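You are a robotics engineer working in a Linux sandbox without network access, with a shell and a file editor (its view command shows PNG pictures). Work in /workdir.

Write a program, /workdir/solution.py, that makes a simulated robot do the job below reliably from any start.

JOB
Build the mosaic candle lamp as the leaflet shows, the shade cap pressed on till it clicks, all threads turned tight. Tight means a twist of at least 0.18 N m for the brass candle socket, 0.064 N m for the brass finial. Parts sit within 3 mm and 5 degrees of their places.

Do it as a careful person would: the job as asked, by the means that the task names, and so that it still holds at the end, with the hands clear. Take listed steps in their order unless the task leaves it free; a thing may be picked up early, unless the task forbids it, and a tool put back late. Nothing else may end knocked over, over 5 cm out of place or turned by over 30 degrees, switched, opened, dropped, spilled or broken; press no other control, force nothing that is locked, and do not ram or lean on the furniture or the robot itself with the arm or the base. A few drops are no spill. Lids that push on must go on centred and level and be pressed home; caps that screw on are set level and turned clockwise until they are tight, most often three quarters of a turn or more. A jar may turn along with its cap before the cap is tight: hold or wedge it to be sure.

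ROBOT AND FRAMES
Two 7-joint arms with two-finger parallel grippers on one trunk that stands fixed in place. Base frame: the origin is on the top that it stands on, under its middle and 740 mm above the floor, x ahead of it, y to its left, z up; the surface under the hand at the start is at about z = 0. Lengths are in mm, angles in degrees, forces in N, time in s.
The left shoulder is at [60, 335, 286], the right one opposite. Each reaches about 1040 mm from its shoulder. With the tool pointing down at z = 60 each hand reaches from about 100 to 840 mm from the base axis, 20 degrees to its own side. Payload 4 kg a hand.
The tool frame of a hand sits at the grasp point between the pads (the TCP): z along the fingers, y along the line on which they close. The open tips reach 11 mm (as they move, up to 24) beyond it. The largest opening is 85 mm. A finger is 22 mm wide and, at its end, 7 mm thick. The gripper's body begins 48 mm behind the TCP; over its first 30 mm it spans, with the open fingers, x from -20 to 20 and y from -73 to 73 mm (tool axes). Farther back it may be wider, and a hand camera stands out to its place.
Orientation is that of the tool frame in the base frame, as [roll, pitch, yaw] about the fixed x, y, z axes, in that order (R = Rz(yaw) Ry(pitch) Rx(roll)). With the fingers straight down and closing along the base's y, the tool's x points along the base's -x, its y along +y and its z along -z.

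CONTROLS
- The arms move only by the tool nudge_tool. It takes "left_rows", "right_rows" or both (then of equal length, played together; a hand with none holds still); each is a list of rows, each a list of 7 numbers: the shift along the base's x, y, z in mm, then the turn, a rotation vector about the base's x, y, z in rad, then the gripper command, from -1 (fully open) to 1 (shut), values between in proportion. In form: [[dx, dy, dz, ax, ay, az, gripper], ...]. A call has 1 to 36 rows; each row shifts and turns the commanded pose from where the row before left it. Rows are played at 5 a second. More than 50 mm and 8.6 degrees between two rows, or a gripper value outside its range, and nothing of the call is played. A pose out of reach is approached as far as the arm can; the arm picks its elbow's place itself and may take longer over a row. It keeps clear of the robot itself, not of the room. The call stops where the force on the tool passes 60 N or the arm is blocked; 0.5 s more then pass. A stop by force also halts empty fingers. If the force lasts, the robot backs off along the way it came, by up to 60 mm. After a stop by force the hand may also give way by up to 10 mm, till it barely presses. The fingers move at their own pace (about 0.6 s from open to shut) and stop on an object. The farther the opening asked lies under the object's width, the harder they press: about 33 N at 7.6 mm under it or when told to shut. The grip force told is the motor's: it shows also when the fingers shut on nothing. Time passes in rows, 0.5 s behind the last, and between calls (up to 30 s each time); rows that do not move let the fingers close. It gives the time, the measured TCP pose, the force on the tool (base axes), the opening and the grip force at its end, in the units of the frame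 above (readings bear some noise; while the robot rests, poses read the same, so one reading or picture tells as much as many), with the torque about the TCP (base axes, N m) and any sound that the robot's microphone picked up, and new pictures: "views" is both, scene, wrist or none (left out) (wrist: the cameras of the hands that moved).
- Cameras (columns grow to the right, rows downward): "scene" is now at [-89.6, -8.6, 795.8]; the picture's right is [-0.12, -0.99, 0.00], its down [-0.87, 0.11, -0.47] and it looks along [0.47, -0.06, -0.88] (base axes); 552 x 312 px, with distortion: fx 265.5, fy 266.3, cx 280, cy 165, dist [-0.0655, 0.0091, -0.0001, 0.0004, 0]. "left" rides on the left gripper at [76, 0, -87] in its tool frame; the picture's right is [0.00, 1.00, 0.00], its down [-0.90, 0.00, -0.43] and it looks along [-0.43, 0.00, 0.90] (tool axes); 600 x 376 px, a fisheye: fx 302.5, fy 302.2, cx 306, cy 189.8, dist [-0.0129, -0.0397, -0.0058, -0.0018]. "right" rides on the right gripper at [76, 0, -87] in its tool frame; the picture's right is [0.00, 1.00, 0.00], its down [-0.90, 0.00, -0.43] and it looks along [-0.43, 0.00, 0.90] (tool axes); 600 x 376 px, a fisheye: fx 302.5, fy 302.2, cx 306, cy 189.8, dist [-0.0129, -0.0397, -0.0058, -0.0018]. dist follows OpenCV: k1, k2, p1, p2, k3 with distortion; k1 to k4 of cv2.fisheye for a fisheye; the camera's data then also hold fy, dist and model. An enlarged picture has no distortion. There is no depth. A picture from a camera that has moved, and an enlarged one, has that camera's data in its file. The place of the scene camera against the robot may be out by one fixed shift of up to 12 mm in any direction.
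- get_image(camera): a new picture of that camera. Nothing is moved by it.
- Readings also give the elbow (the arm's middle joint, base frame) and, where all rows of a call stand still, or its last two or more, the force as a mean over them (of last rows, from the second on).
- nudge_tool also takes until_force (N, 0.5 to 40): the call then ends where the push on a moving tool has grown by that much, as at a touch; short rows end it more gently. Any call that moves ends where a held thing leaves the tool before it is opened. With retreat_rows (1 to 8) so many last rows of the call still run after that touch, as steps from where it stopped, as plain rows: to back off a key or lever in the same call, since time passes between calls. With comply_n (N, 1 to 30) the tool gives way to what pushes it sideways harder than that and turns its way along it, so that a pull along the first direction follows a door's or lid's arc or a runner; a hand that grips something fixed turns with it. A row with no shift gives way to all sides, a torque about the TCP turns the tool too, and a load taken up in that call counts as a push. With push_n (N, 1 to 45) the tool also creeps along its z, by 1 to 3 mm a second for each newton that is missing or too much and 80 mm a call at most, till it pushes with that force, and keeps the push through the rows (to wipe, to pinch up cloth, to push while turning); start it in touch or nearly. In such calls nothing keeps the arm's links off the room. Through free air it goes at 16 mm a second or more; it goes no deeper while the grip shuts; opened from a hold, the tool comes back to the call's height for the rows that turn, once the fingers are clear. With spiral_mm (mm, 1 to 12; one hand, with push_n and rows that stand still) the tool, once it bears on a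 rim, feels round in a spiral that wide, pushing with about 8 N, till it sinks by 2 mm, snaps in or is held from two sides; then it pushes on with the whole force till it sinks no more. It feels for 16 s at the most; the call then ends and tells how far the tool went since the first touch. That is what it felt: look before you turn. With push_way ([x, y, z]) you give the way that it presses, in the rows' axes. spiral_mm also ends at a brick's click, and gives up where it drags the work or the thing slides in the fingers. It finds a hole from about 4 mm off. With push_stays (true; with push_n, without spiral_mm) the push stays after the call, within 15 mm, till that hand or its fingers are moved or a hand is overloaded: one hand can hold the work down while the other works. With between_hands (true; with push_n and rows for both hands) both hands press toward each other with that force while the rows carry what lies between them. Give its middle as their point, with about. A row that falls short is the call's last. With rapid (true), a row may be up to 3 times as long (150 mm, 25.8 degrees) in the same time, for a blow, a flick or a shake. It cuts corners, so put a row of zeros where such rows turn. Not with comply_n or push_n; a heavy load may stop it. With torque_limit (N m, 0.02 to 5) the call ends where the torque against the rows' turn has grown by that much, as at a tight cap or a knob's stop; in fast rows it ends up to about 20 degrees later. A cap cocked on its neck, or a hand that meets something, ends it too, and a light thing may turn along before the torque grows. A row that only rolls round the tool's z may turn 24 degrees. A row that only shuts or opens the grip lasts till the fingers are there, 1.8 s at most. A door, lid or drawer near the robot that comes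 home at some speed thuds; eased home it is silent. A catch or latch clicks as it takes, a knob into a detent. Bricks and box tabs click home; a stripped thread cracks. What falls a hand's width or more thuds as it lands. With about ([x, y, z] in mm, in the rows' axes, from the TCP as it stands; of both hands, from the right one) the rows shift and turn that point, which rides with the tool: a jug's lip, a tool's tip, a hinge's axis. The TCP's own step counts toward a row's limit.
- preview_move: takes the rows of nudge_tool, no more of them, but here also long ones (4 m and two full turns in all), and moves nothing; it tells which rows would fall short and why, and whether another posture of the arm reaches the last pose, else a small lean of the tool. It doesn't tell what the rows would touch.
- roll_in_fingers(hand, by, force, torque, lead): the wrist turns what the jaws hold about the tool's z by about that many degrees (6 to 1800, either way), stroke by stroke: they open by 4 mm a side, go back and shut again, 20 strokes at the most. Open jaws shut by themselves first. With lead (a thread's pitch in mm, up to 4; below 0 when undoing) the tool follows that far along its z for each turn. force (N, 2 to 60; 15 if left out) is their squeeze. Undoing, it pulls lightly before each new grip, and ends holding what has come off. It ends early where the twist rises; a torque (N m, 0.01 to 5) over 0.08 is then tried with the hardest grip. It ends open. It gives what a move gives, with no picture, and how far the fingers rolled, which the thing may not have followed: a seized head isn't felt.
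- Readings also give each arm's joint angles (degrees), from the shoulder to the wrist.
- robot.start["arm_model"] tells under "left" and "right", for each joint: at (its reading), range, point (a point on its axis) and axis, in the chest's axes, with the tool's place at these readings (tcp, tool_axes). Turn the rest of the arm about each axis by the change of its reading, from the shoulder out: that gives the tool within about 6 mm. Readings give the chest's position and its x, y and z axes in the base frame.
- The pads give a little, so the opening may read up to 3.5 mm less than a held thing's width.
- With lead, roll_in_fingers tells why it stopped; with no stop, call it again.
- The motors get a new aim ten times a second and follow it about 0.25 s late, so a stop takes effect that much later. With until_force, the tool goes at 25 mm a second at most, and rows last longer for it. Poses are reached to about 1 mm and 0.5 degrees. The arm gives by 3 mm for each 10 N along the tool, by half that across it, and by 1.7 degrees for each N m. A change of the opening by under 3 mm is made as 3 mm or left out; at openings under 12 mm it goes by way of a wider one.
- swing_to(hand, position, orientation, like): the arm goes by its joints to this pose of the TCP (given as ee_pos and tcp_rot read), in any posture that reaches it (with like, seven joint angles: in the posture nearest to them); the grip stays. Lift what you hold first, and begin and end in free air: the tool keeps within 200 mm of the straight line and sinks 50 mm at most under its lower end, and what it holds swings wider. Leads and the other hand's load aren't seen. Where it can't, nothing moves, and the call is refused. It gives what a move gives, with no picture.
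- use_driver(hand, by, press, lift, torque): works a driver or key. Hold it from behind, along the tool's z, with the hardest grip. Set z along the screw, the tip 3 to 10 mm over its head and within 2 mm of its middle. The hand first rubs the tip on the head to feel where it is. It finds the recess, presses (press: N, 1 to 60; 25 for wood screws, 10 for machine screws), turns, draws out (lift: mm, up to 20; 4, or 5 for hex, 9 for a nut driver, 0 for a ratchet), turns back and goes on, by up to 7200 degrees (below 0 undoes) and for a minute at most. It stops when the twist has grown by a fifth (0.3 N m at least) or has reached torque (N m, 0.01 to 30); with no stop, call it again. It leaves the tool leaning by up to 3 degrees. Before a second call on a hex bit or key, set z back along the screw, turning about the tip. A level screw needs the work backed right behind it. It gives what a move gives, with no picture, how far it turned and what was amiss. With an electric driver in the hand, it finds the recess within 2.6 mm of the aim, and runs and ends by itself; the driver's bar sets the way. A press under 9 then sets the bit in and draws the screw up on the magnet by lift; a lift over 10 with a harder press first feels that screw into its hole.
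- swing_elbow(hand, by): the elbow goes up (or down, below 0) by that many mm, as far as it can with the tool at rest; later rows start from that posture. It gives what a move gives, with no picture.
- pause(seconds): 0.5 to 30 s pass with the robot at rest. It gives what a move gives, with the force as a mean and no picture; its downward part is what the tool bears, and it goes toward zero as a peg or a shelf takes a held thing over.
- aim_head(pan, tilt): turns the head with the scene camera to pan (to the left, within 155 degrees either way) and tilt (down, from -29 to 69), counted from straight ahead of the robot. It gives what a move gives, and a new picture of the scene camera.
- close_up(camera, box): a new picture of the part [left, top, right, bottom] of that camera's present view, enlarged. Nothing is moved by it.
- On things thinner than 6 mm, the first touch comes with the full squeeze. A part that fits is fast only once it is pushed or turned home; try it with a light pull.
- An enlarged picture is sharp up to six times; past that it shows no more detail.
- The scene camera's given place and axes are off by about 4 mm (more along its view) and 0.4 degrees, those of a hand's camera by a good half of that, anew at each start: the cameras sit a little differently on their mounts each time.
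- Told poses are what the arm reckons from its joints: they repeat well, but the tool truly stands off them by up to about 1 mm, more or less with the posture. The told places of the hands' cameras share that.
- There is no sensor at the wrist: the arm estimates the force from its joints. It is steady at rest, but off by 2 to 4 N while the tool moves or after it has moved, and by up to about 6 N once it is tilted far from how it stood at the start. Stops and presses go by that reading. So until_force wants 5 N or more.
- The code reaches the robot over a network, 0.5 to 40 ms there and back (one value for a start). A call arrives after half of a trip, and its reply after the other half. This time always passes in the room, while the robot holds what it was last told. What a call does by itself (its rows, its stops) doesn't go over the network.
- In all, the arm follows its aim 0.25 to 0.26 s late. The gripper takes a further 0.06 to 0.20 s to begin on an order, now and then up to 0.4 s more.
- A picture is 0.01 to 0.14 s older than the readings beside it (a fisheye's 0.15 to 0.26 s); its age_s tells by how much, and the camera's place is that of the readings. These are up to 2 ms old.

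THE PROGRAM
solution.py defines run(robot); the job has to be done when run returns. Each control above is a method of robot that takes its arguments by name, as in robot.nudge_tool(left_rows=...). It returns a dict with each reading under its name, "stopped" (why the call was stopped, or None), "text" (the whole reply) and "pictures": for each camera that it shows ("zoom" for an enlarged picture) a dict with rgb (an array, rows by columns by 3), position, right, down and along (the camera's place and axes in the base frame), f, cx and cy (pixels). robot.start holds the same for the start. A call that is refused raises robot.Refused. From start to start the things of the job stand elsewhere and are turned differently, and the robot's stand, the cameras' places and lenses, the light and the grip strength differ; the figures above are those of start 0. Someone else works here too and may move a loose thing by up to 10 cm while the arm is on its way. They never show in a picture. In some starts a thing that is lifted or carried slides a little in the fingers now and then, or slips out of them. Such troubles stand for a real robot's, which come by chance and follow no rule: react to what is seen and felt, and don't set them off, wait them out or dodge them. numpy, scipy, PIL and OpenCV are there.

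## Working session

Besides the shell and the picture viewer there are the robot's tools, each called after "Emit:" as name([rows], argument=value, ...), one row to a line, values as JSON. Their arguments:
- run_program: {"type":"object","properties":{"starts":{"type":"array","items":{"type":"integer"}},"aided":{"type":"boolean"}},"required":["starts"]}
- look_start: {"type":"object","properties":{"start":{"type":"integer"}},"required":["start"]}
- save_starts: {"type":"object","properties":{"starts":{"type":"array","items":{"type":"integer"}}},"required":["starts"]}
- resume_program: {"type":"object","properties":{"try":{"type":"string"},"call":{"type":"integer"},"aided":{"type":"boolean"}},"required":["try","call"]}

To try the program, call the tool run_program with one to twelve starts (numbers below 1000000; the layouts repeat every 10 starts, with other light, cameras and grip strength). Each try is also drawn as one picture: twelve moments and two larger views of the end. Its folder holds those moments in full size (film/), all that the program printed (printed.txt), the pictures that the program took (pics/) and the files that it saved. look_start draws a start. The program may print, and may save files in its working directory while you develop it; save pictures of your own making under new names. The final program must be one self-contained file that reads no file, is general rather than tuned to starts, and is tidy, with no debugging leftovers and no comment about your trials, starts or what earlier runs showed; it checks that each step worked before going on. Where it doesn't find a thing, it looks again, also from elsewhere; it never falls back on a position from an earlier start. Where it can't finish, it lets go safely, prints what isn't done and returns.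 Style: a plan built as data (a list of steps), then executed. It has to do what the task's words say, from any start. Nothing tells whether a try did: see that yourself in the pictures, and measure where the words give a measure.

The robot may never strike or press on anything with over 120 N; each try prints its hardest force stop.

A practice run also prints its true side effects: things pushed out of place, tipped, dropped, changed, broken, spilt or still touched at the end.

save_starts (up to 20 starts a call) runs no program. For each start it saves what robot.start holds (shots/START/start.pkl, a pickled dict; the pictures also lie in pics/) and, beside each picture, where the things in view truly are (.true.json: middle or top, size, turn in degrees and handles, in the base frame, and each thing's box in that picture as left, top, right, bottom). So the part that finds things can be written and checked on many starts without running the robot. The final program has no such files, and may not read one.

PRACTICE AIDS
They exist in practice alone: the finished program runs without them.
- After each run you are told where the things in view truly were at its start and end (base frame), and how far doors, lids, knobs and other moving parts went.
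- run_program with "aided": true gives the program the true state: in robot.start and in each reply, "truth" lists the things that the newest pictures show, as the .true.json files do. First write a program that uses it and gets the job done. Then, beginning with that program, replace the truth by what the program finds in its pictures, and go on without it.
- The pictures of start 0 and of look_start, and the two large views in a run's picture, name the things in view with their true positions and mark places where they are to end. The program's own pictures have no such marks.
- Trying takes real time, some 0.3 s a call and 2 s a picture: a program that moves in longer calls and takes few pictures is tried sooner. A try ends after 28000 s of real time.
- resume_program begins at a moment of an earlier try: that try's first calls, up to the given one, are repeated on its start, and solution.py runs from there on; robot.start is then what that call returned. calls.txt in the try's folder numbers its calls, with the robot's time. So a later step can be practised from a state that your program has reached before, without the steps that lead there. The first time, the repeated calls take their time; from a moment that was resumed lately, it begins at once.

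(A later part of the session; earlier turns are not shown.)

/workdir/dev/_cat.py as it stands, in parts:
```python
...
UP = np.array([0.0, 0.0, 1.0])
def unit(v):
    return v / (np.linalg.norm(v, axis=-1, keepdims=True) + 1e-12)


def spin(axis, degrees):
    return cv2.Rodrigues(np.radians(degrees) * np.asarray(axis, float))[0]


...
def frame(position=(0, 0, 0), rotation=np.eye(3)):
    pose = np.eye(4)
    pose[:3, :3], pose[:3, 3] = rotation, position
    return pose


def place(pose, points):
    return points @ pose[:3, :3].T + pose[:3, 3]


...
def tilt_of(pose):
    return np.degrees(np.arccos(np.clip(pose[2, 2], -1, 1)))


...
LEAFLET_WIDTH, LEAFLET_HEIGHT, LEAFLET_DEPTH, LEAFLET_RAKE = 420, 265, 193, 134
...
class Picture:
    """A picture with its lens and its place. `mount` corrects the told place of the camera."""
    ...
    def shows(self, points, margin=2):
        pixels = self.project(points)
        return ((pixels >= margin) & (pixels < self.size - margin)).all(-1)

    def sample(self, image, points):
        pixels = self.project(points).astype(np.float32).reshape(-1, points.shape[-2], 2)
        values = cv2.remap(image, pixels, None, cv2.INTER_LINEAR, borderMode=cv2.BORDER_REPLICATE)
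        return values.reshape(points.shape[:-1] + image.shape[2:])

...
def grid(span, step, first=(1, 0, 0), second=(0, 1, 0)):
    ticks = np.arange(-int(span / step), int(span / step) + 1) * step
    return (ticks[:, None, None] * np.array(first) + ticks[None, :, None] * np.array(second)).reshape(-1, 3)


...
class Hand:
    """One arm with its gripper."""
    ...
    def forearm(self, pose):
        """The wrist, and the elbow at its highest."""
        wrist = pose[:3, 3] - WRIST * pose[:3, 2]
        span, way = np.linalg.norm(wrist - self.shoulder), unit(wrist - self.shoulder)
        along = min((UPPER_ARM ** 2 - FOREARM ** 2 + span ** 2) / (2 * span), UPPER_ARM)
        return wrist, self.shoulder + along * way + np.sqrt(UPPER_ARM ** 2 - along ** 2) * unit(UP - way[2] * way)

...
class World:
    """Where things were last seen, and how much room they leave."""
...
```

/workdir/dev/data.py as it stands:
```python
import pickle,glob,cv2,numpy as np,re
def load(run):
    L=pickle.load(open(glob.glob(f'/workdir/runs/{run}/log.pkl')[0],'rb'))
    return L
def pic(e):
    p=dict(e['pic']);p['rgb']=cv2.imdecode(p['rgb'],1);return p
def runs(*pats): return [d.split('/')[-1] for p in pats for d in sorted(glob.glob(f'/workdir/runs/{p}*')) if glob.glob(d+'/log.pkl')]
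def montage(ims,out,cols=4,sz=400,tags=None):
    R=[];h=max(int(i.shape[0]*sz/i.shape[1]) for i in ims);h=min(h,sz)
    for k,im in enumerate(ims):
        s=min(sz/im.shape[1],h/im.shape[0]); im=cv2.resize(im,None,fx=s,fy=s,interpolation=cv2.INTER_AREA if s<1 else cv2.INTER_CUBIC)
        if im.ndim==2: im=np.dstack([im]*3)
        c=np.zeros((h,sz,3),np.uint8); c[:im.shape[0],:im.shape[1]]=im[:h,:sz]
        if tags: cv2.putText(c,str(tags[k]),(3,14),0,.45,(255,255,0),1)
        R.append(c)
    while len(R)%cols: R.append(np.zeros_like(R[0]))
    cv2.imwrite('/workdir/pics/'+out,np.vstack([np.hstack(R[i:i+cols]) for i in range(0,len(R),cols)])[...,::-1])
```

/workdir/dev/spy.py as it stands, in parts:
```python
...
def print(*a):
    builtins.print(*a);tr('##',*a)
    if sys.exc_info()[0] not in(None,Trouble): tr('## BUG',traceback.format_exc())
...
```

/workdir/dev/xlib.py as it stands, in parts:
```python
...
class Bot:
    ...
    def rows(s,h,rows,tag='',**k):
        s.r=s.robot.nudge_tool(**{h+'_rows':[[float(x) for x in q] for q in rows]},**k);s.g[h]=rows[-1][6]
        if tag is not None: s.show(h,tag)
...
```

```bash
cd /workdir/dev && cat > leaf5.py <<'E'
from lib import *
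import json
ims=[];tags=[]
for s in (0,2,3,7,11,14,18,19):
    d=pickle.load(open(f'../shots/{s}/start.pkl','rb'))
    P=Picture(d['pictures']['scene']);ims+=[np.uint8(P.rgb)];tags+=[s]
montage(ims,'leaf5.png',2,700,tags)
print(glob.glob('../shots/0/pics/*'))
print([t for t in json.load(open(glob.glob('../shots/0/pics/*scene.true.json')[0])) if 'leaf' in str(t)] )
print(d.keys(), d['pictures']['scene'].keys())
E
python leaf5.py
```

```text
['../shots/0/pics/000_scene.png', '../shots/0/pics/000_left.json', '../shots/0/pics/000_left.png', '../shots/0/pics/000_scene.json', '../shots/0/pics/000_scene.true.json', '../shots/0/pics/000_right.true.json', '../shots/0/pics/000_right.png', '../shots/0/pics/000_left.true.json', '../shots/0/pics/000_right.json']
[]
dict_keys(['stopped', 'text', 'time_s', 'left_ee_pos', 'left_tcp_rot', 'left_force', 'left_ft_torque', 'left_gripper_width', 'left_grip_force', 'left_joint angles', 'left_elbow', 'right_ee_pos', 'right_tcp_rot', 'right_force', 'right_ft_torque', 'right_gripper_width', 'right_grip_force', 'right_joint angles', 'right_elbow', 'chest position', 'chest axes', 'head pan, tilt', 'pictures', 'arm_model']) dict_keys(['position', 'right', 'down', 'along', 'f', 'cx', 'cy', 'fy', 'dist', 'model', 'age_s', 'rgb'])
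```

View /workdir/pics/leaf5.png

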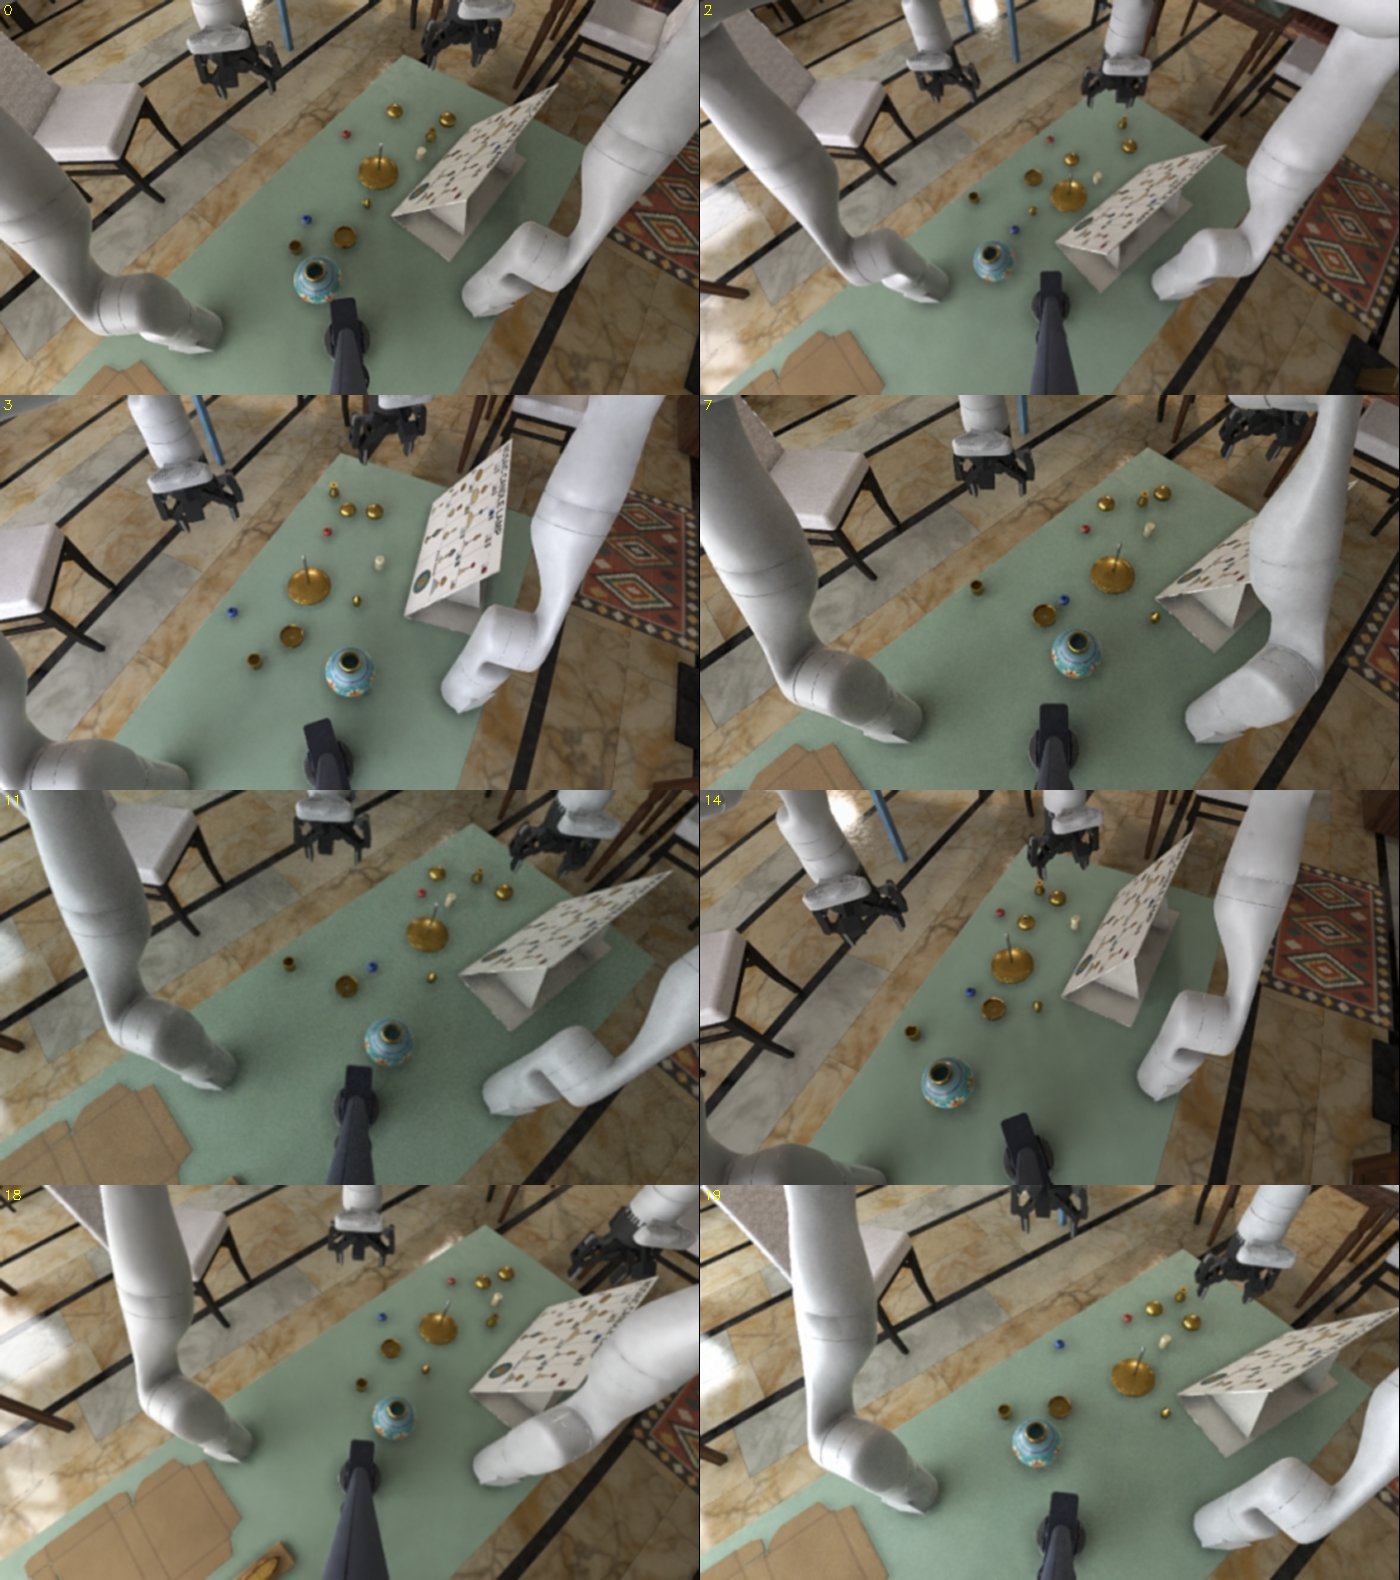

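```bash
cd /workdir/dev && cat > leaf6.py <<'E'
from lib import *
import json,time,sys
TRUE=[(368,-370,132),(421,-459,130),(244,-235,130),(395,-476,145),(409,-423,132),(381,-406,124),(375,-425,127),(422,-479,130),(359,-492,140),(419,-483,126)]
def scores(picture, centres, yaw):
    half, slope = LEAFLET_WIDTH / 2, LEAFLET_RAKE / LEAFLET_HEIGHT
    along, back = np.linspace(12 - half, half - 12, 9), np.linspace(-12, 12 - LEAFLET_DEPTH, 5)
    def seen(image, points):
        points = centres[:, None] + np.array(points) @ spin(UP, yaw).T
        return picture.sample(image, points) * picture.shows(points)
    table=1-picture.foreign
    front = (seen(picture.paper, [(-12*slope, y, 12) for y in along]) * seen(table, [(8, y, 0) for y in along])).mean(1)
    sides = [(seen(picture.foreign, [(x, s*(half-8), 0) for x in back]) * seen(table, [(x, s*(half+8), 0) for x in back])).mean(1) for s in (-1,1)]
    face = seen(picture.paper - table, [(-z * slope, y, z) for z in (50, 120, 190) for y in along[::2]]).mean(1)
    return front+np.maximum(*sides)*.7+face
ims=[];tags=[]
for s in map(int,sorted(os.listdir('../shots'),key=int)):
    d=pickle.load(open(f'../shots/{s}/start.pkl','rb'))
    P=Picture(d['pictures']['scene']);t0=time.time()
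    C=World.CELLS
    bare=P.shows(C)&(P.sample(P.foreign,C)<.5)
    edge=C[(P.sample(P.paper,C)>.5)&ndimage.binary_dilation(bare,iterations=2)&~bare]
    res=[]
    for yaw in range(0,360,3):
        sc=scores(P,edge,yaw);res.append((sc.max(),yaw,edge[sc.argmax()]))
    res.sort(key=lambda r:-r[0]);m,yaw,c=res[0]
    L=frame(c,spin(UP,yaw));cc=place(L,np.array([-96.5,0,0]));t=TRUE[s%10]
    other=[r for r in res if np.linalg.norm(r[2]-c)>80][:1]
    print(s,len(edge),'%.2f'%m,np.round(cc[:2]-t[:2]),yaw-t[2],'next',[(round(float(r[0]),2),r[1],r[2][:2]) for r in other],round(time.time()-t0,1))
E
python leaf6.py
```

```text
0 784 2.52 [5. 0.] -90 next [(1.56, 33, array([ 215., -465.]))] 1.3
1 677 2.47 [9. 8.] -91 next [(1.96, 33, array([ 305., -565.]))] 1.1
2 959 2.45 [1. 9.] -91 next [(2.15, 219, array([ 175., -285.]))] 1.5
3 568 2.47 [-7. -2.] -91 next [(1.85, 228, array([ 320., -560.]))] 1.0
4 576 2.56 [-6. -7.] -90 next [(1.49, 33, array([ 185., -450.]))] 1.0
5 782 2.57 [-2.  3.] -91 next [(2.2, 213, array([ 300., -450.]))] 1.3
6 821 2.50 [12. -2.] -91 next [(1.48, 60, array([ 415., -725.]))] 1.4
7 563 2.66 [8. 3.] -91 next [(1.84, 219, array([ 350., -540.]))] 0.9
8 746 2.22 [  6. -10.] -92 next [(1.9, 57, array([ 535., -490.]))] 1.2
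9 735 2.51 [-2. -4.] -90 next [(1.42, 162, array([ 70., 525.]))] 1.2
10 822 2.55 [-5.  5.] -90 next [(2.33, 222, array([ 290., -425.]))] 1.4
11 629 2.48 [ 9. 18.] -91 next [(1.52, 33, array([ 200., -430.]))] 1.2
12 1018 2.56 [ 1. -6.] -91 next [(2.42, 219, array([ 170., -300.]))] 1.6
13 632 2.42 [8. 3.] -91 next [(1.77, 228, array([ 330., -555.]))] 1.0
14 614 2.58 [ 4. -7.] -90 next [(1.51, 33, array([ 215., -470.]))] 1.0
15 659 2.50 [ 8. -7.] -91 next [(1.28, 213, array([ 290., -430.]))] 1.0
16 752 2.59 [2. 3.] -91 next [(1.36, 27, array([ 195., -445.]))] 1.2
17 581 2.56 [-2. -2.] -91 next [(1.56, 30, array([ 205., -470.]))] 0.9
18 555 2.48 [11.  5.] -92 next [(1.26, 75, array([ 225., -340.]))] 0.9
19 606 2.57 [3. 1.] -90 next [(1.31, 159, array([ 85., 550.]))] 1.0
```

Emit:
save_starts(starts=[20,21,22,23,24,25,26,27,28,29,30,31,32,33,34,35,36,37,38,39])

```text
shots/20: start.pkl, pics/000_scene.true.json, pics/000_right.true.json, pics/000_left.true.json
shots/21: start.pkl, pics/000_scene.true.json, pics/000_right.true.json, pics/000_left.true.json
shots/22: start.pkl, pics/000_scene.true.json, pics/000_right.true.json, pics/000_left.true.json
shots/23: start.pkl, pics/000_scene.true.json, pics/000_right.true.json, pics/000_left.true.json
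shots/24: start.pkl, pics/000_scene.true.json, pics/000_right.true.json, pics/000_left.true.json
shots/25: start.pkl, pics/000_scene.true.json, pics/000_right.true.json, pics/000_left.true.json
shots/26: start.pkl, pics/000_scene.true.json, pics/000_right.true.json, pics/000_left.true.json
shots/27: start.pkl, pics/000_scene.true.json, pics/000_right.true.json, pics/000_left.true.json
shots/28: start.pkl, pics/000_scene.true.json, pics/000_right.true.json, pics/000_left.true.json
shots/29: start.pkl, pics/000_scene.true.json, pics/000_right.true.json, pics/000_left.true.json
shots/30: start.pkl, pics/000_scene.true.json, pics/000_right.true.json, pics/000_left.true.json
shots/31: start.pkl, pics/000_scene.true.json, pics/000_right.true.json, pics/000_left.true.json
shots/32: start.pkl, pics/000_scene.true.json, pics/000_right.true.json, pics/000_left.true.json
shots/33: start.pkl, pics/000_scene.true.json, pics/000_right.true.json, pics/000_left.true.json
shots/34: start.pkl, pics/000_scene.true.json, pics/000_right.true.json, pics/000_left.true.json
shots/35: start.pkl, pics/000_scene.true.json, pics/000_right.true.json, pics/000_left.true.json
shots/36: start.pkl, pics/000_scene.true.json, pics/000_right.true.json, pics/000_left.true.json
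shots/37: start.pkl, pics/000_scene.true.json, pics/000_right.true.json, pics/000_left.true.json
shots/38: start.pkl, pics/000_scene.true.json, pics/000_right.true.json, pics/000_left.true.json
shots/39: start.pkl, pics/000_scene.true.json, pics/000_right.true.json, pics/000_left.true.json
```

```bash
cd /workdir && ls runs | tail -30; ls runs/025*/ | head -30; du -sh runs; cat dev/leaf3.py
```

```text
021_start0
022_start0
023_start1000
023_start1001
023_start1002
023_start1003
023_start1004
023_start1005
023_start1006
023_start1007
023_start1008
023_start1009
024_start1010
024_start1011
024_start1012
024_start1013
024_start1014
024_start1015
024_start1016
024_start1017
024_start1018
024_start1019
025_start1020
025_start1021
025_start1022
025_start1023
025_start1024
025_start1025
025_start1026
025_start1027
runs/025_start1020/:
calls.txt
film
film.png
log.pkl
pics
printed.txt
solution.py
states.pkl
trace.txt

runs/025_start1021/:
calls.txt
film
film.png
log.pkl
pics
printed.txt
solution.py
states.pkl
trace.txt

runs/025_start1022/:
calls.txt
film
film.png
log.pkl
pics
printed.txt
solution.py
2.9G	runs
from lib import *
ims=[];tags=[]
for r in ['025_start1020','025_start1021','025_start1023']:
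    L=load(r);E=[e for e in L if e['tag'].startswith('wide')][:2]
    for e in E:
        P=Picture(pic(e),table=e['table']);ims+=[np.uint8(P.rgb),np.uint8(P.paper*255)];tags+=[r,'']
montage(ims,'leaf3.png',4,400,tags)
```

Emit:
save_starts(starts=[1010,1011,1012,1013,1014,1015,1016,1017,1018,1019,1020,1021,1022,1023,1024,1025,1026,1027])

```text
shots/1010: start.pkl, pics/000_scene.true.json, pics/000_right.true.json, pics/000_left.true.json
shots/1011: start.pkl, pics/000_scene.true.json, pics/000_right.true.json, pics/000_left.true.json
shots/1012: start.pkl, pics/000_scene.true.json, pics/000_right.true.json, pics/000_left.true.json
shots/1013: start.pkl, pics/000_scene.true.json, pics/000_right.true.json, pics/000_left.true.json
shots/1014: start.pkl, pics/000_scene.true.json, pics/000_right.true.json, pics/000_left.true.json
shots/1015: start.pkl, pics/000_scene.true.json, pics/000_right.true.json, pics/000_left.true.json
shots/1016: start.pkl, pics/000_scene.true.json, pics/000_right.true.json, pics/000_left.true.json
shots/1017: start.pkl, pics/000_scene.true.json, pics/000_right.true.json, pics/000_left.true.json
shots/1018: start.pkl, pics/000_scene.true.json, pics/000_right.true.json, pics/000_left.true.json
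shots/1019: start.pkl, pics/000_scene.true.json, pics/000_right.true.json, pics/000_left.true.json
shots/1020: start.pkl, pics/000_scene.true.json, pics/000_right.true.json, pics/000_left.true.json
shots/1021: start.pkl, pics/000_scene.true.json, pics/000_right.true.json, pics/000_left.true.json
shots/1022: start.pkl, pics/000_scene.true.json, pics/000_right.true.json, pics/000_left.true.json
shots/1023: start.pkl, pics/000_scene.true.json, pics/000_right.true.json, pics/000_left.true.json
shots/1024: start.pkl, pics/000_scene.true.json, pics/000_right.true.json, pics/000_left.true.json
shots/1025: start.pkl, pics/000_scene.true.json, pics/000_right.true.json, pics/000_left.true.json
shots/1026: start.pkl, pics/000_scene.true.json, pics/000_right.true.json, pics/000_left.true.json
shots/1027: start.pkl, pics/000_scene.true.json, pics/000_right.true.json, pics/000_left.true.json
```

```bash
cd /workdir/dev && cat > leaf7.py <<'E'
from lib import *
import json,time,sys
def leaflet_likeness(picture, places, yaw):
    half, slope = LEAFLET_WIDTH / 2, LEAFLET_RAKE / LEAFLET_HEIGHT
    along, back = np.linspace(12 - half, half - 12, 9), np.linspace(-12, 12 - LEAFLET_DEPTH, 5)
    table=1-picture.foreign
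    def seen(image, points):
        points = places[:, None] + np.array(points) @ spin(UP, yaw).T
        return picture.sample(image, points) * picture.shows(points)
    front = (seen(picture.paper, [(-6*slope, y, 6) for y in along]) * seen(table, [(5, y, 0) for y in along])).mean(1)
    sides = [(seen(picture.foreign, [(x, s*(half-5), 0) for x in back]) * seen(table, [(x, s*(half+5), 0) for x in back])).mean(1) for s in (-1,1)]
    face = seen(picture.paper - table, [(-z * slope, y, z) for z in (50, 150, 250) for y in along[::2]]).mean(1)
    return front+np.maximum(*sides)*.7+face
E1=[];E2=[]
for s in map(int,sorted(os.listdir('../shots'),key=int)):
    d=pickle.load(open(f'../shots/{s}/start.pkl','rb'))
    j=json.load(open(f'../shots/{s}/pics/000_scene.true.json'));j=j if isinstance(j,list) else j.get('things',j)
    t=[x for x in j if x['name']=='leaflet'][0]
    P=Picture(d['pictures']['scene']);t0=time.time()
    C=World.CELLS
    bare=P.shows(C)&(P.sample(P.foreign,C)<.5)
    edge=C[(P.sample(P.paper,C)>.5)&ndimage.binary_dilation(bare,iterations=2)&~bare]
    res=[]
    for yaw in range(0,360,3):
        sc=leaflet_likeness(P,edge,yaw);res.append((sc.max(),yaw,edge[sc.argmax()]))
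    res.sort(key=lambda r:-r[0]);m,yaw,c=res[0]
    def er(c,yaw): return np.round((place(frame(c,spin(UP,yaw)),np.array([-96.5,0,0]))-np.r_[t['centre'][:2],0])@spin(UP,yaw))[:2],round(yaw+90-t['yaw'],1)
    other=[r for r in res if np.linalg.norm(r[2]-c)>80][:1]
    out=''
    R=runs('02?_start%d'%s) if s>1000 else []
    if R:
        W=[Picture(pic(e),table=e['table']) for e in load(R[0]) if e['tag'].startswith('wide')][:2]
        G=c+grid(24,3);best=[]
        for y in yaw+np.arange(-3,3.1,1):
            sc=leaflet_likeness(P,G,y)*.3+sum(leaflet_likeness(w,G,y) for w in W);best.append((sc.max(),y,G[sc.argmax()]))
        b=max(best,key=lambda r:r[0]);out=('%.2f'%b[0],er(b[2],b[1]))
    print(s,'%.2f'%m,er(c,yaw),'next',[round(float(r[0]),2) for r in other],out)
E
python leaf7.py
```

```text
0 2.47 (array([ 4., -3.]), 0.0) next [1.25] 
1 2.12 (array([15., -1.]), 2.0) next [1.8] 
2 2.28 (array([7., 7.]), -1.0) next [1.55] 
3 2.27 (array([-6.,  4.]), -1.0) next [1.56] 
4 2.42 (array([-5.,  3.]), 0.0) next [1.32] 
5 2.20 (array([0., 4.]), -1.0) next [1.74] 
6 2.19 (array([ 9., -8.]), -1.0) next [1.26] 
7 2.42 (array([ 8., -2.]), -1.0) next [1.63] 
8 1.99 (array([ -3., -11.]), -2.0) next [1.47] 
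9 2.15 (array([-1.,  2.]), 0.0) next [1.25] 
10 2.38 (array([0., 7.]), 0.0) next [1.69] 
11 2.13 (array([18.,  9.]), -1.0) next [1.25] 
12 2.35 (array([-3., -5.]), -1.0) next [1.96] 
13 2.06 (array([ 7., -5.]), -1.0) next [1.48] 
14 2.30 (array([-1., -8.]), 0.0) next [1.19] 
15 2.32 (array([  7., -13.]), -1.0) next [1.13] 
16 2.30 (array([3., 2.]), -1.0) next [1.13] 
17 2.20 (array([-3., -0.]), -1.0) next [1.38] 
18 2.26 (array([12., -6.]), -2.0) next [1.15] 
19 2.46 (array([ 3., -1.]), 0.0) next [1.17] 
20 2.40 (array([0., 0.]), 0.0) next [1.54] 
21 2.48 (array([12.,  2.]), 2.0) next [1.23] 
22 2.34 (array([-3., -5.]), -1.0) next [1.87] 
23 2.13 (array([-3.,  0.]), -1.0) next [1.38] 
24 2.13 (array([  3., -11.]), 0.0) next [1.35] 
25 2.25 (array([-4.,  7.]), 0.0) next [1.38] 
26 2.32 (array([ -5., -11.]), -1.0) next [1.18] 
27 2.43 (array([-10.,  -1.]), -1.0) next [1.5] 
28 2.02 (array([ 8., -1.]), -2.0) next [1.45] 
29 2.36 (array([-4., -2.]), 0.0) next [1.37] 
30 2.27 (array([  5., -10.]), 0.0) next [1.23] 
31 2.29 (array([ 23., -15.]), 2.0) next [1.75] 
32 2.23 (array([7., 7.]), -1.0) next [1.77] 
33 2.39 (array([ -1., -11.]), -1.0) next [1.41] 
34 2.42 (array([ 2., -4.]), 0.0) next [1.24] 
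35 2.37 (array([-1., -7.]), -1.0) next [1.31] 
36 2.26 (array([-5.,  7.]), -1.0) next [1.19] 
37 2.39 (array([ 3., 15.]), -1.0) next [1.2] 
38 2.21 (array([  5., -11.]), 1.0) next [1.42] 
39 2.32 (array([-2.,  9.]), 0.0) next [1.29] 
1010 2.19 (array([ 7., 15.]), 0.0) next [1.31] ('2.77', (array([-1.,  1.]), np.float64(0.0)))
1011 2.28 (array([ -4., -12.]), -1.0) next [1.23] ('2.63', (array([-3., -4.]), np.float64(1.0)))
1012 2.23 (array([-0.,  6.]), -1.0) next [1.54] ('3.66', (array([2., 2.]), np.float64(0.0)))
1013 2.36 (array([ 7., -5.]), -1.0) next [1.35] ('2.22', (array([ 4., -2.]), np.float64(0.0)))
1014 2.21 (array([ 5., -0.]), 0.0) next [1.22] ('2.68', (array([ 3., -0.]), np.float64(1.0)))
1015 2.42 (array([-2., -0.]), -1.0) next [1.41] ('3.02', (array([-1.,  1.]), np.float64(0.0)))
1016 2.34 (array([-10.,  -1.]), -1.0) next [1.37] ('2.76', (array([-4.,  1.]), np.float64(0.0)))
1017 2.21 (array([-6., -4.]), -1.0) next [1.77] ('2.48', (array([-0.,  1.]), np.float64(0.0)))
1018 2.18 (array([-10., -19.]), -2.0) next [1.32] ('1.51', (array([ 2., -4.]), np.float64(-2.0)))
1019 2.17 (array([ 7., -4.]), 0.0) next [1.63] ('2.35', (array([ 1., -3.]), np.float64(0.0)))
1020 2.19 (array([ 3., 11.]), 0.0) next [1.29] ('3.07', (array([2., 2.]), np.float64(-1.0)))
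1021 2.28 (array([1., 5.]), 2.0) next [1.17] ('2.89', (array([1., 3.]), np.float64(1.0)))
1022 2.36 (array([-4.,  9.]), -1.0) next [1.92] ('3.65', (array([-1.,  1.]), np.float64(0.0)))
1023 2.34 (array([8., 2.]), -1.0) next [1.4] ('2.13', (array([-5., -0.]), np.float64(-1.0)))
1024 2.38 (array([ 2., -4.]), 0.0) next [1.21] ('2.76', (array([4., 1.]), np.float64(1.0)))
1025 2.08 (array([7., 5.]), -1.0) next [1.92] ('2.59', (array([ -5., -10.]), np.float64(0.0)))
1026 2.22 (array([2., 9.]), -1.0) next [1.14] ('2.55', (array([-1.,  2.]), np.float64(0.0)))
1027 2.23 (array([4., 1.]), -1.0) next [1.13] ('2.52', (array([-4., -0.]), np.float64(-1.0)))
```

```bash
cd /workdir/dev && cat > elb.py <<'E'
from lib import *
class L: readings={'right_tcp_rot':[0,0,0],'right_ee_pos':[0,0,0]}
H=Hand(L,'right');rows=[]
for r in runs('025','023'):
    for l in open(f'../runs/{r}/trace.txt'):
        m=re.match(r'  #\d+ [\d.]+ r \d+ (\[.*?\]) (\[.*?\]) .* q (\[.*?\]) (\S*)',l)
        if m:
            p,a,q=map(eval,m.groups()[:3]);P=frame(p,Rotation.from_euler('xyz',a,degrees=True).as_matrix())
            q1,q2=np.radians(q[:2]);e=H.shoulder+421*np.array([np.sin(q2)*np.cos(q1),-np.sin(q2)*np.sin(q1),np.cos(q2)])
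            w,me=H.forearm(P);rows.append((me[2],e[2],np.linalg.norm(e-me),(e-me)@unit(np.cross(UP,w-H.shoulder)),tilt_of(P),q[2],r,m.group(4)))
A=np.array([r[:6] for r in rows])
for lo in range(250,720,50):
    s=A[(A[:,0]>=lo)&(A[:,0]<lo+50)]
    if len(s): print(lo,len(s),'dz',np.percentile(s[:,1]-s[:,0],[0,5,50,100]).round(),'side',np.percentile(s[:,3],[0,5,50,95,100]).round())
for r in sorted(rows,key=lambda r:r[1])[:25]: print(np.round(r[:6]),r[6:])
E
python elb.py; grep -n "##\|=== STEP" ../runs/025_start1025/trace.txt | head -40
```

```text
350 6 dz [-71. -71. -67. -67.] side [318. 319. 326. 326. 326.]
400 9 dz [-5. -5.  0.  4.] side [-219. -219. -104.  -98.  -94.]
450 34 dz [-117.   -6.   -1.    3.] side [-368. -363. -136.  -38.  -34.]
500 153 dz [-10.  -6.  -2.   4.] side [-347. -331. -162.  -14.   43.]
550 208 dz [-31.  -8.  -3.   3.] side [-320. -308. -202.  -44.   38.]
600 445 dz [-70. -13.  -3.   4.] side [-292. -272. -185.  -88.  123.]
650 1510 dz [-318. -296.   -3.    3.] side [-413. -408. -150.  -48.  207.]
700 87 dz [-73. -51.  -1.   1.] side [-98. -66. -41. 168. 202.]
[372. 301. 365. 326. 111. -50.] ('025_start1023', 'approach<set_down<empty_hands')
[368. 301. 364. 326. 111. -50.] ('025_start1023', 'approach<set_down<empty_hands')
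[368. 301. 364. 326. 111. -50.] ('025_start1023', 'grip<let_go<set_down<empty_hands')
[368. 301. 364. 326. 111. -50.] ('025_start1023', 'grip<empty_hands<carry')
[379. 308. 361. 324. 110. -50.] ('025_start1023', 'travel<set_down<empty_hands')
[382. 315. 352. 318. 113. -51.] ('025_start1023', 'travel<set_down<rearrange')
[ 476.  359.  417. -361.  127.  -66.] ('025_start1025', 'travel<set_down<rearrange')
[ 669.  366.  551. -412.  180.  121.] ('023_start1000', 'travel<inspect<tighten')
[ 670.  366.  551. -412.  180.  120.] ('023_start1000', 'travel<inspect<tighten')
[ 670.  366.  551. -412.  180.  121.] ('023_start1000', 'grip<empty_hands<carry')
[ 661.  366.  531. -412.  180.  119.] ('023_start1001', 'travel<inspect<tighten')
[ 661.  366.  530. -412.  180.  119.] ('023_start1001', 'travel<inspect<tighten')
[ 661.  366.  530. -412.  180.  119.] ('023_start1001', 'grip<empty_hands<carry')
[ 682.  366.  608. -307.  180.  124.] ('023_start1002', 'travel<inspect<tighten')
[ 682.  366.  608. -308.  180.  124.] ('023_start1002', 'travel<inspect<tighten')
[ 682.  366.  608. -307.  180.  124.] ('023_start1002', 'grip<empty_hands<carry')
[ 684.  366.  605. -309.  179.  124.] ('023_start1002', 'travel<inspect<tighten')
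[ 683.  366.  607. -308.  180.  124.] ('023_start1002', 'travel<inspect<tighten')
[ 683.  366.  607. -308.  180.  124.] ('023_start1002', 'grip<empty_hands<carry')
[ 683.  366.  607. -309.  180.  124.] ('023_start1002', 'travel<inspect<tighten')
[ 685.  366.  604. -310.  179.  124.] ('023_start1002', 'travel<inspect<tighten')
[ 684.  366.  604. -311.  179.  124.] ('023_start1002', 'grip<empty_hands<carry')
[ 665.  366.  580. -397.  179.  120.] ('023_start1003', 'travel<inspect<put_on')
[ 665.  366.  580. -397.  179.  120.] ('023_start1003', 'grip<empty_hands<carry')
[ 654.  366.  550. -413.  180.  118.] ('023_start1004', 'travel<inspect<tighten')
1:=== STEP unfold the arms after call 0
7:=== STEP find the parts after call 4
44:=== STEP measure the foot after call 23
52:=== STEP slide the dome onto the rod after call 32
68:## DROP dome [388.1 -85.7 184.5]
71:## While trying to slide the dome onto the rod: the dome slipped out of the fingers.
95:## While trying to slide the dome onto the rod: the dome is not on the lamp.
148:=== STEP slide the blue bead onto the rod after call 96
166:## DROP blue bead [321.5  49.2 201. ]
169:## While trying to slide the blue bead onto the rod: the blue bead slipped out of the fingers.
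194:## While trying to slide the blue bead onto the rod: the blue bead is not on the lamp.
220:## While trying to slide the blue bead onto the rod: the right hand did not arrive: stopped in row 23 (right hand): the arm was blocked (upper arm on something outside); the commanded pose is now the measured one.
221:## While trying to slide the blue bead onto the rod: there is no free way for the hand.
222:## While trying to slide the blue bead onto the rod: there is no free way for the hand.
223:## While trying to slide the blue bead onto the rod: there is no free way for the hand.
225:=== STEP let go after call 144
226:## While trying to let go: there is no free way for the hand.
227:## While trying to let go: there is no free way for the hand.
228:## While trying to let go: there is no free way for the hand.
229:## While trying to let go: there is no free way for the hand.
230:## While trying to let go: there is no free way for the hand.
231:## While trying to let go: there is no free way for the hand.
232:=== STEP take the hands clear after call 144
234:## Not done: slide the blue bead onto the rod; slide the baluster onto the rod; slide the red bead onto the rod; slide the shade ring onto the rod; start the candle socket on the rod; turn the candle socket tight; stand the candle in its socket; set the shade in its ring; set the cap on the shade; press the cap until it clicks; start the finial on the cap; turn the finial tight; check the lamp; take the hands clear
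```

```bash
cd /workdir/dev && sed -i "s/-np.sin(q2)\*np.sin(q1)/np.sin(q2)*np.sin(q1)/; s/runs('025','023')/runs('025','024')/" elb.py && python elb.py; sed -n 195,222p ../runs/025_start1025/trace.txt | cut -c1-250
```

```text
350 6 dz [-71. -71. -67. -67.] side [-128. -127. -124. -122. -121.]
400 9 dz [-5. -5.  0.  4.] side [-13. -11.  -7.  23.  23.]
450 44 dz [-117.   -5.   -1.    3.] side [-172.  -43.  -24.   32.   36.]
500 155 dz [-16.  -9.  -2.   4.] side [-70. -57. -22.  17.  58.]
550 244 dz [-31. -11.  -3.   3.] side [-119.  -69.  -34.   32.   59.]
600 522 dz [-70. -13.  -2.   4.] side [-185.  -72.  -34.   31.  141.]
650 1830 dz [-94. -32.  -1.   3.] side [-212. -109.  -24.   44.  228.]
700 97 dz [-73. -43.  -1.   1.] side [-204. -171.  -12.   49.   73.]
[ 372.  301.  143. -124.  111.  -50.] ('025_start1023', 'approach<set_down<empty_hands')
[ 368.  301.  141. -124.  111.  -50.] ('025_start1023', 'approach<set_down<empty_hands')
[ 368.  301.  141. -124.  111.  -50.] ('025_start1023', 'grip<let_go<set_down<empty_hands')
[ 368.  301.  142. -124.  111.  -50.] ('025_start1023', 'grip<empty_hands<carry')
[ 379.  308.  146. -128.  110.  -50.] ('025_start1023', 'travel<set_down<empty_hands')
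[ 382.  315.  139. -121.  113.  -51.] ('025_start1023', 'travel<set_down<rearrange')
[ 476.  359.  208. -172.  127.  -66.] ('025_start1025', 'travel<set_down<rearrange')
[401. 402.  23.  23. 140.  10.] ('025_start1023', 'approach<take<rearrange<fetch')
[402. 402.  23.  23. 140.  10.] ('025_start1023', 'grip<close_on<take<rearrange<fetch')
[428. 423.   8.  -7. 180.  -3.] ('025_start1023', 'approach<take<fetch<put_on')
[428. 423.   8.  -7. 180.  -3.] ('025_start1023', 'grip<close_on<take<fetch<put_on')
[426. 430.  23.  23. 140.  11.] ('025_start1023', 'travel<take<rearrange')
[430. 430.   8.  -8. 180.  -4.] ('024_start1013', 'approach<take<fetch<put_on')
[430. 430.   8.  -8. 180.  -4.] ('024_start1013', 'grip<close_on<take<fetch<put_on')
[446. 444.  14. -13. 180.  -3.] ('025_start1023', 'travel<take<fetch')
[445. 444.   8.  -8. 180.  -4.] ('024_start1013', 'travel<take<fetch<put_on')
[466. 457.  47. -46. 150. -15.] ('025_start1025', 'grip<close_on<take<rearrange<fetch')
[461. 464.  12. -11. 180.  -3.] ('025_start1023', 'travel<look_at<locate')
[466. 464.  44. -44. 150. -15.] ('025_start1025', 'approach<take<rearrange<fetch')
[464. 464.   7.  -7. 180.  -4.] ('024_start1013', 'travel<look_at<locate<fetch')
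[465. 464.  36.  36. 180.  16.] ('024_start1017', 'approach<take<fetch<put_on')
[465. 464.  36.  36. 180.  16.] ('024_start1017', 'grip<close_on<take<fetch<put_on')
[471. 471.  24. -24. 180.  -8.] ('025_start1021', 'approach<take<fetch<put_on')
[471. 471.  24. -24. 180.  -8.] ('025_start1021', 'grip<close_on<take<fetch<put_on')
[473. 471.  25. -25. 180.  -9.] ('024_start1011', 'approach<take<fetch<put_on')
  #126 185.3 r 1 [438.3, -111.5, 178.9] [180, 0, -28] F [0.4, -0.8, -0.4] Tz -0.11 w 85.2 0 q [31, 25, 2, 99, -1, 56, -57] grip<empty_hands<carry   
  #127 188.3 r 11 [388.0, -86.6, 179.9] [180, 0, 52] F [2.5, -0.5, -0.5] Tz -0.19 w 85.2 0 q [23, 23, -18, 105, 9, 53, 7] travel<search<locate   
  #129 pic59 get_image wide<look_over<search<locate<fetch<put_on
  #130 pic60 close_up look_over<search<locate<fetch<put_on
   > recognise upright of 1 at [  60.5 -158.7]: shade 0.09 [ 117.8 -123.1   -0. ] err [  14.8 -301.1   -0. ] tilt 0.0/0
   > recognise fallen of 1 at [  60.5 -158.7]: shade 0.35 [ 141.2 -171.3   54. ] err [  12.1 -296.3   -5.1] tilt 90.0/0
  #131 pic61 close_up look_over<search<locate<fetch<put_on
   > recognise upright of 1 at [327.3  64.1]: blue bead 0.82 [326.1  64.   -0. ] err [-2.9 -1.  -0. ] tilt 0.0/180
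  #132 196.1 r 6 [325.7, 64.0, 117.4] [-180, 0, 71] F [1.4, -0.3, -0.3] Tz -0.2 w 85.2 0 q [42, 37, -22, 96, 16, 51, 2] travel<look_at<locate   
  #134 pic62 get_image wide<look_over<locate<fetch<put_on<carry
  #135 pic63 close_up look_over<locate<fetch<put_on<carry
   > recognise upright of 1 at [112.6 -54.9]: shade 0.04 [178.6  -4.   -0. ] err [  75.6 -182.    -0. ] tilt 0.0/0
   > recognise fallen of 1 at [112.6 -54.9]: shade 0.11 [194.2   5.1  20.9] err [  41.7 -176.5   -6.2] tilt 57.2/0
  #136 pic64 close_up locate<fetch<put_on<carry
   > recognise upright of 1 at [326.1  64. ]: blue bead 0.60 [328.   63.5  -0. ] err [-1.  -1.5 -0. ] tilt 0.0/180
   > recognise fallen of 1 at [326.1  64. ]: blue bead 0.83 [328.   63.5  17.6] err [-1.  -1.5 -0.4] tilt 179.9/180
  #137 206.8 r 13 [328.5, 64.7, 117.9] [180, 0, -19] F [0.5, -0.4, -1.8] Tz -0.23 w 85.2 0 q [58, 35, 3, 96, -2, 50, -72] travel<look_at<locate   
  #139 pic65 close_up locate<fetch<put_on<carry
   > recognise upright of 1 at [328.   63.5]: blue bead 0.67 [328.   63.7   0. ] err [-1.  -1.3  0. ] tilt 0.0/180
   > recognise fallen of 1 at [328.   63.5]: blue bead 0.85 [328.   63.7  18.1] err [-1.  -1.3  0.1] tilt 179.8/180
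  #140 preview every row is in reach
  #141 213.2 r 12 [332.9, 70.5, 67.4] [-180, 30, 58] F [-0.2, 0.8, 0.1] Tz 0.14 w 46.5 0 q [50, 62, -16, 59, 12, 90, -6] travel<take<rearrange   
  #142 215.8 r 10 [333.0, 71.3, 27.1] [180, 30, 58] F [0.4, 0.6, 0.6] Tz 0.0 w 46.5 0 q [50, 65, -15, 59, 13, 87, -6] approach<take<rearrange<fetch   
  #143 217.4 r 1 [332.7, 71.4, 27.0] [-180, 30, 59] F [0.2, 0.2, -0.3] Tz -0.17 w 26.0 21 q [50, 66, -15, 59, 13, 88, -6] grip<close_on<take<rearrange<fetch   
  #144 223.3 r 25 [272.7, 142.3, 85.1] [178, -53, 168] F [-1.4, -0.2, -1.1] Tz -0.39 w 26.0 21 q [18, 80, -66, 67, 16, 77, 104] travel<set_down<rearrange row 23 : the arm was blocked (upper arm on something outsid  
## While trying to slide the blue bead onto the rod: the right hand did not arrive: stopped in row 23 (right hand): the arm was blocked (upper arm on something outside); the commanded pose is now the measured one.
## While trying to slide the blue bead onto the rod: there is no free way for the hand.
## While trying to slide the blue bead onto the rod: there is no free way for the hand.
```

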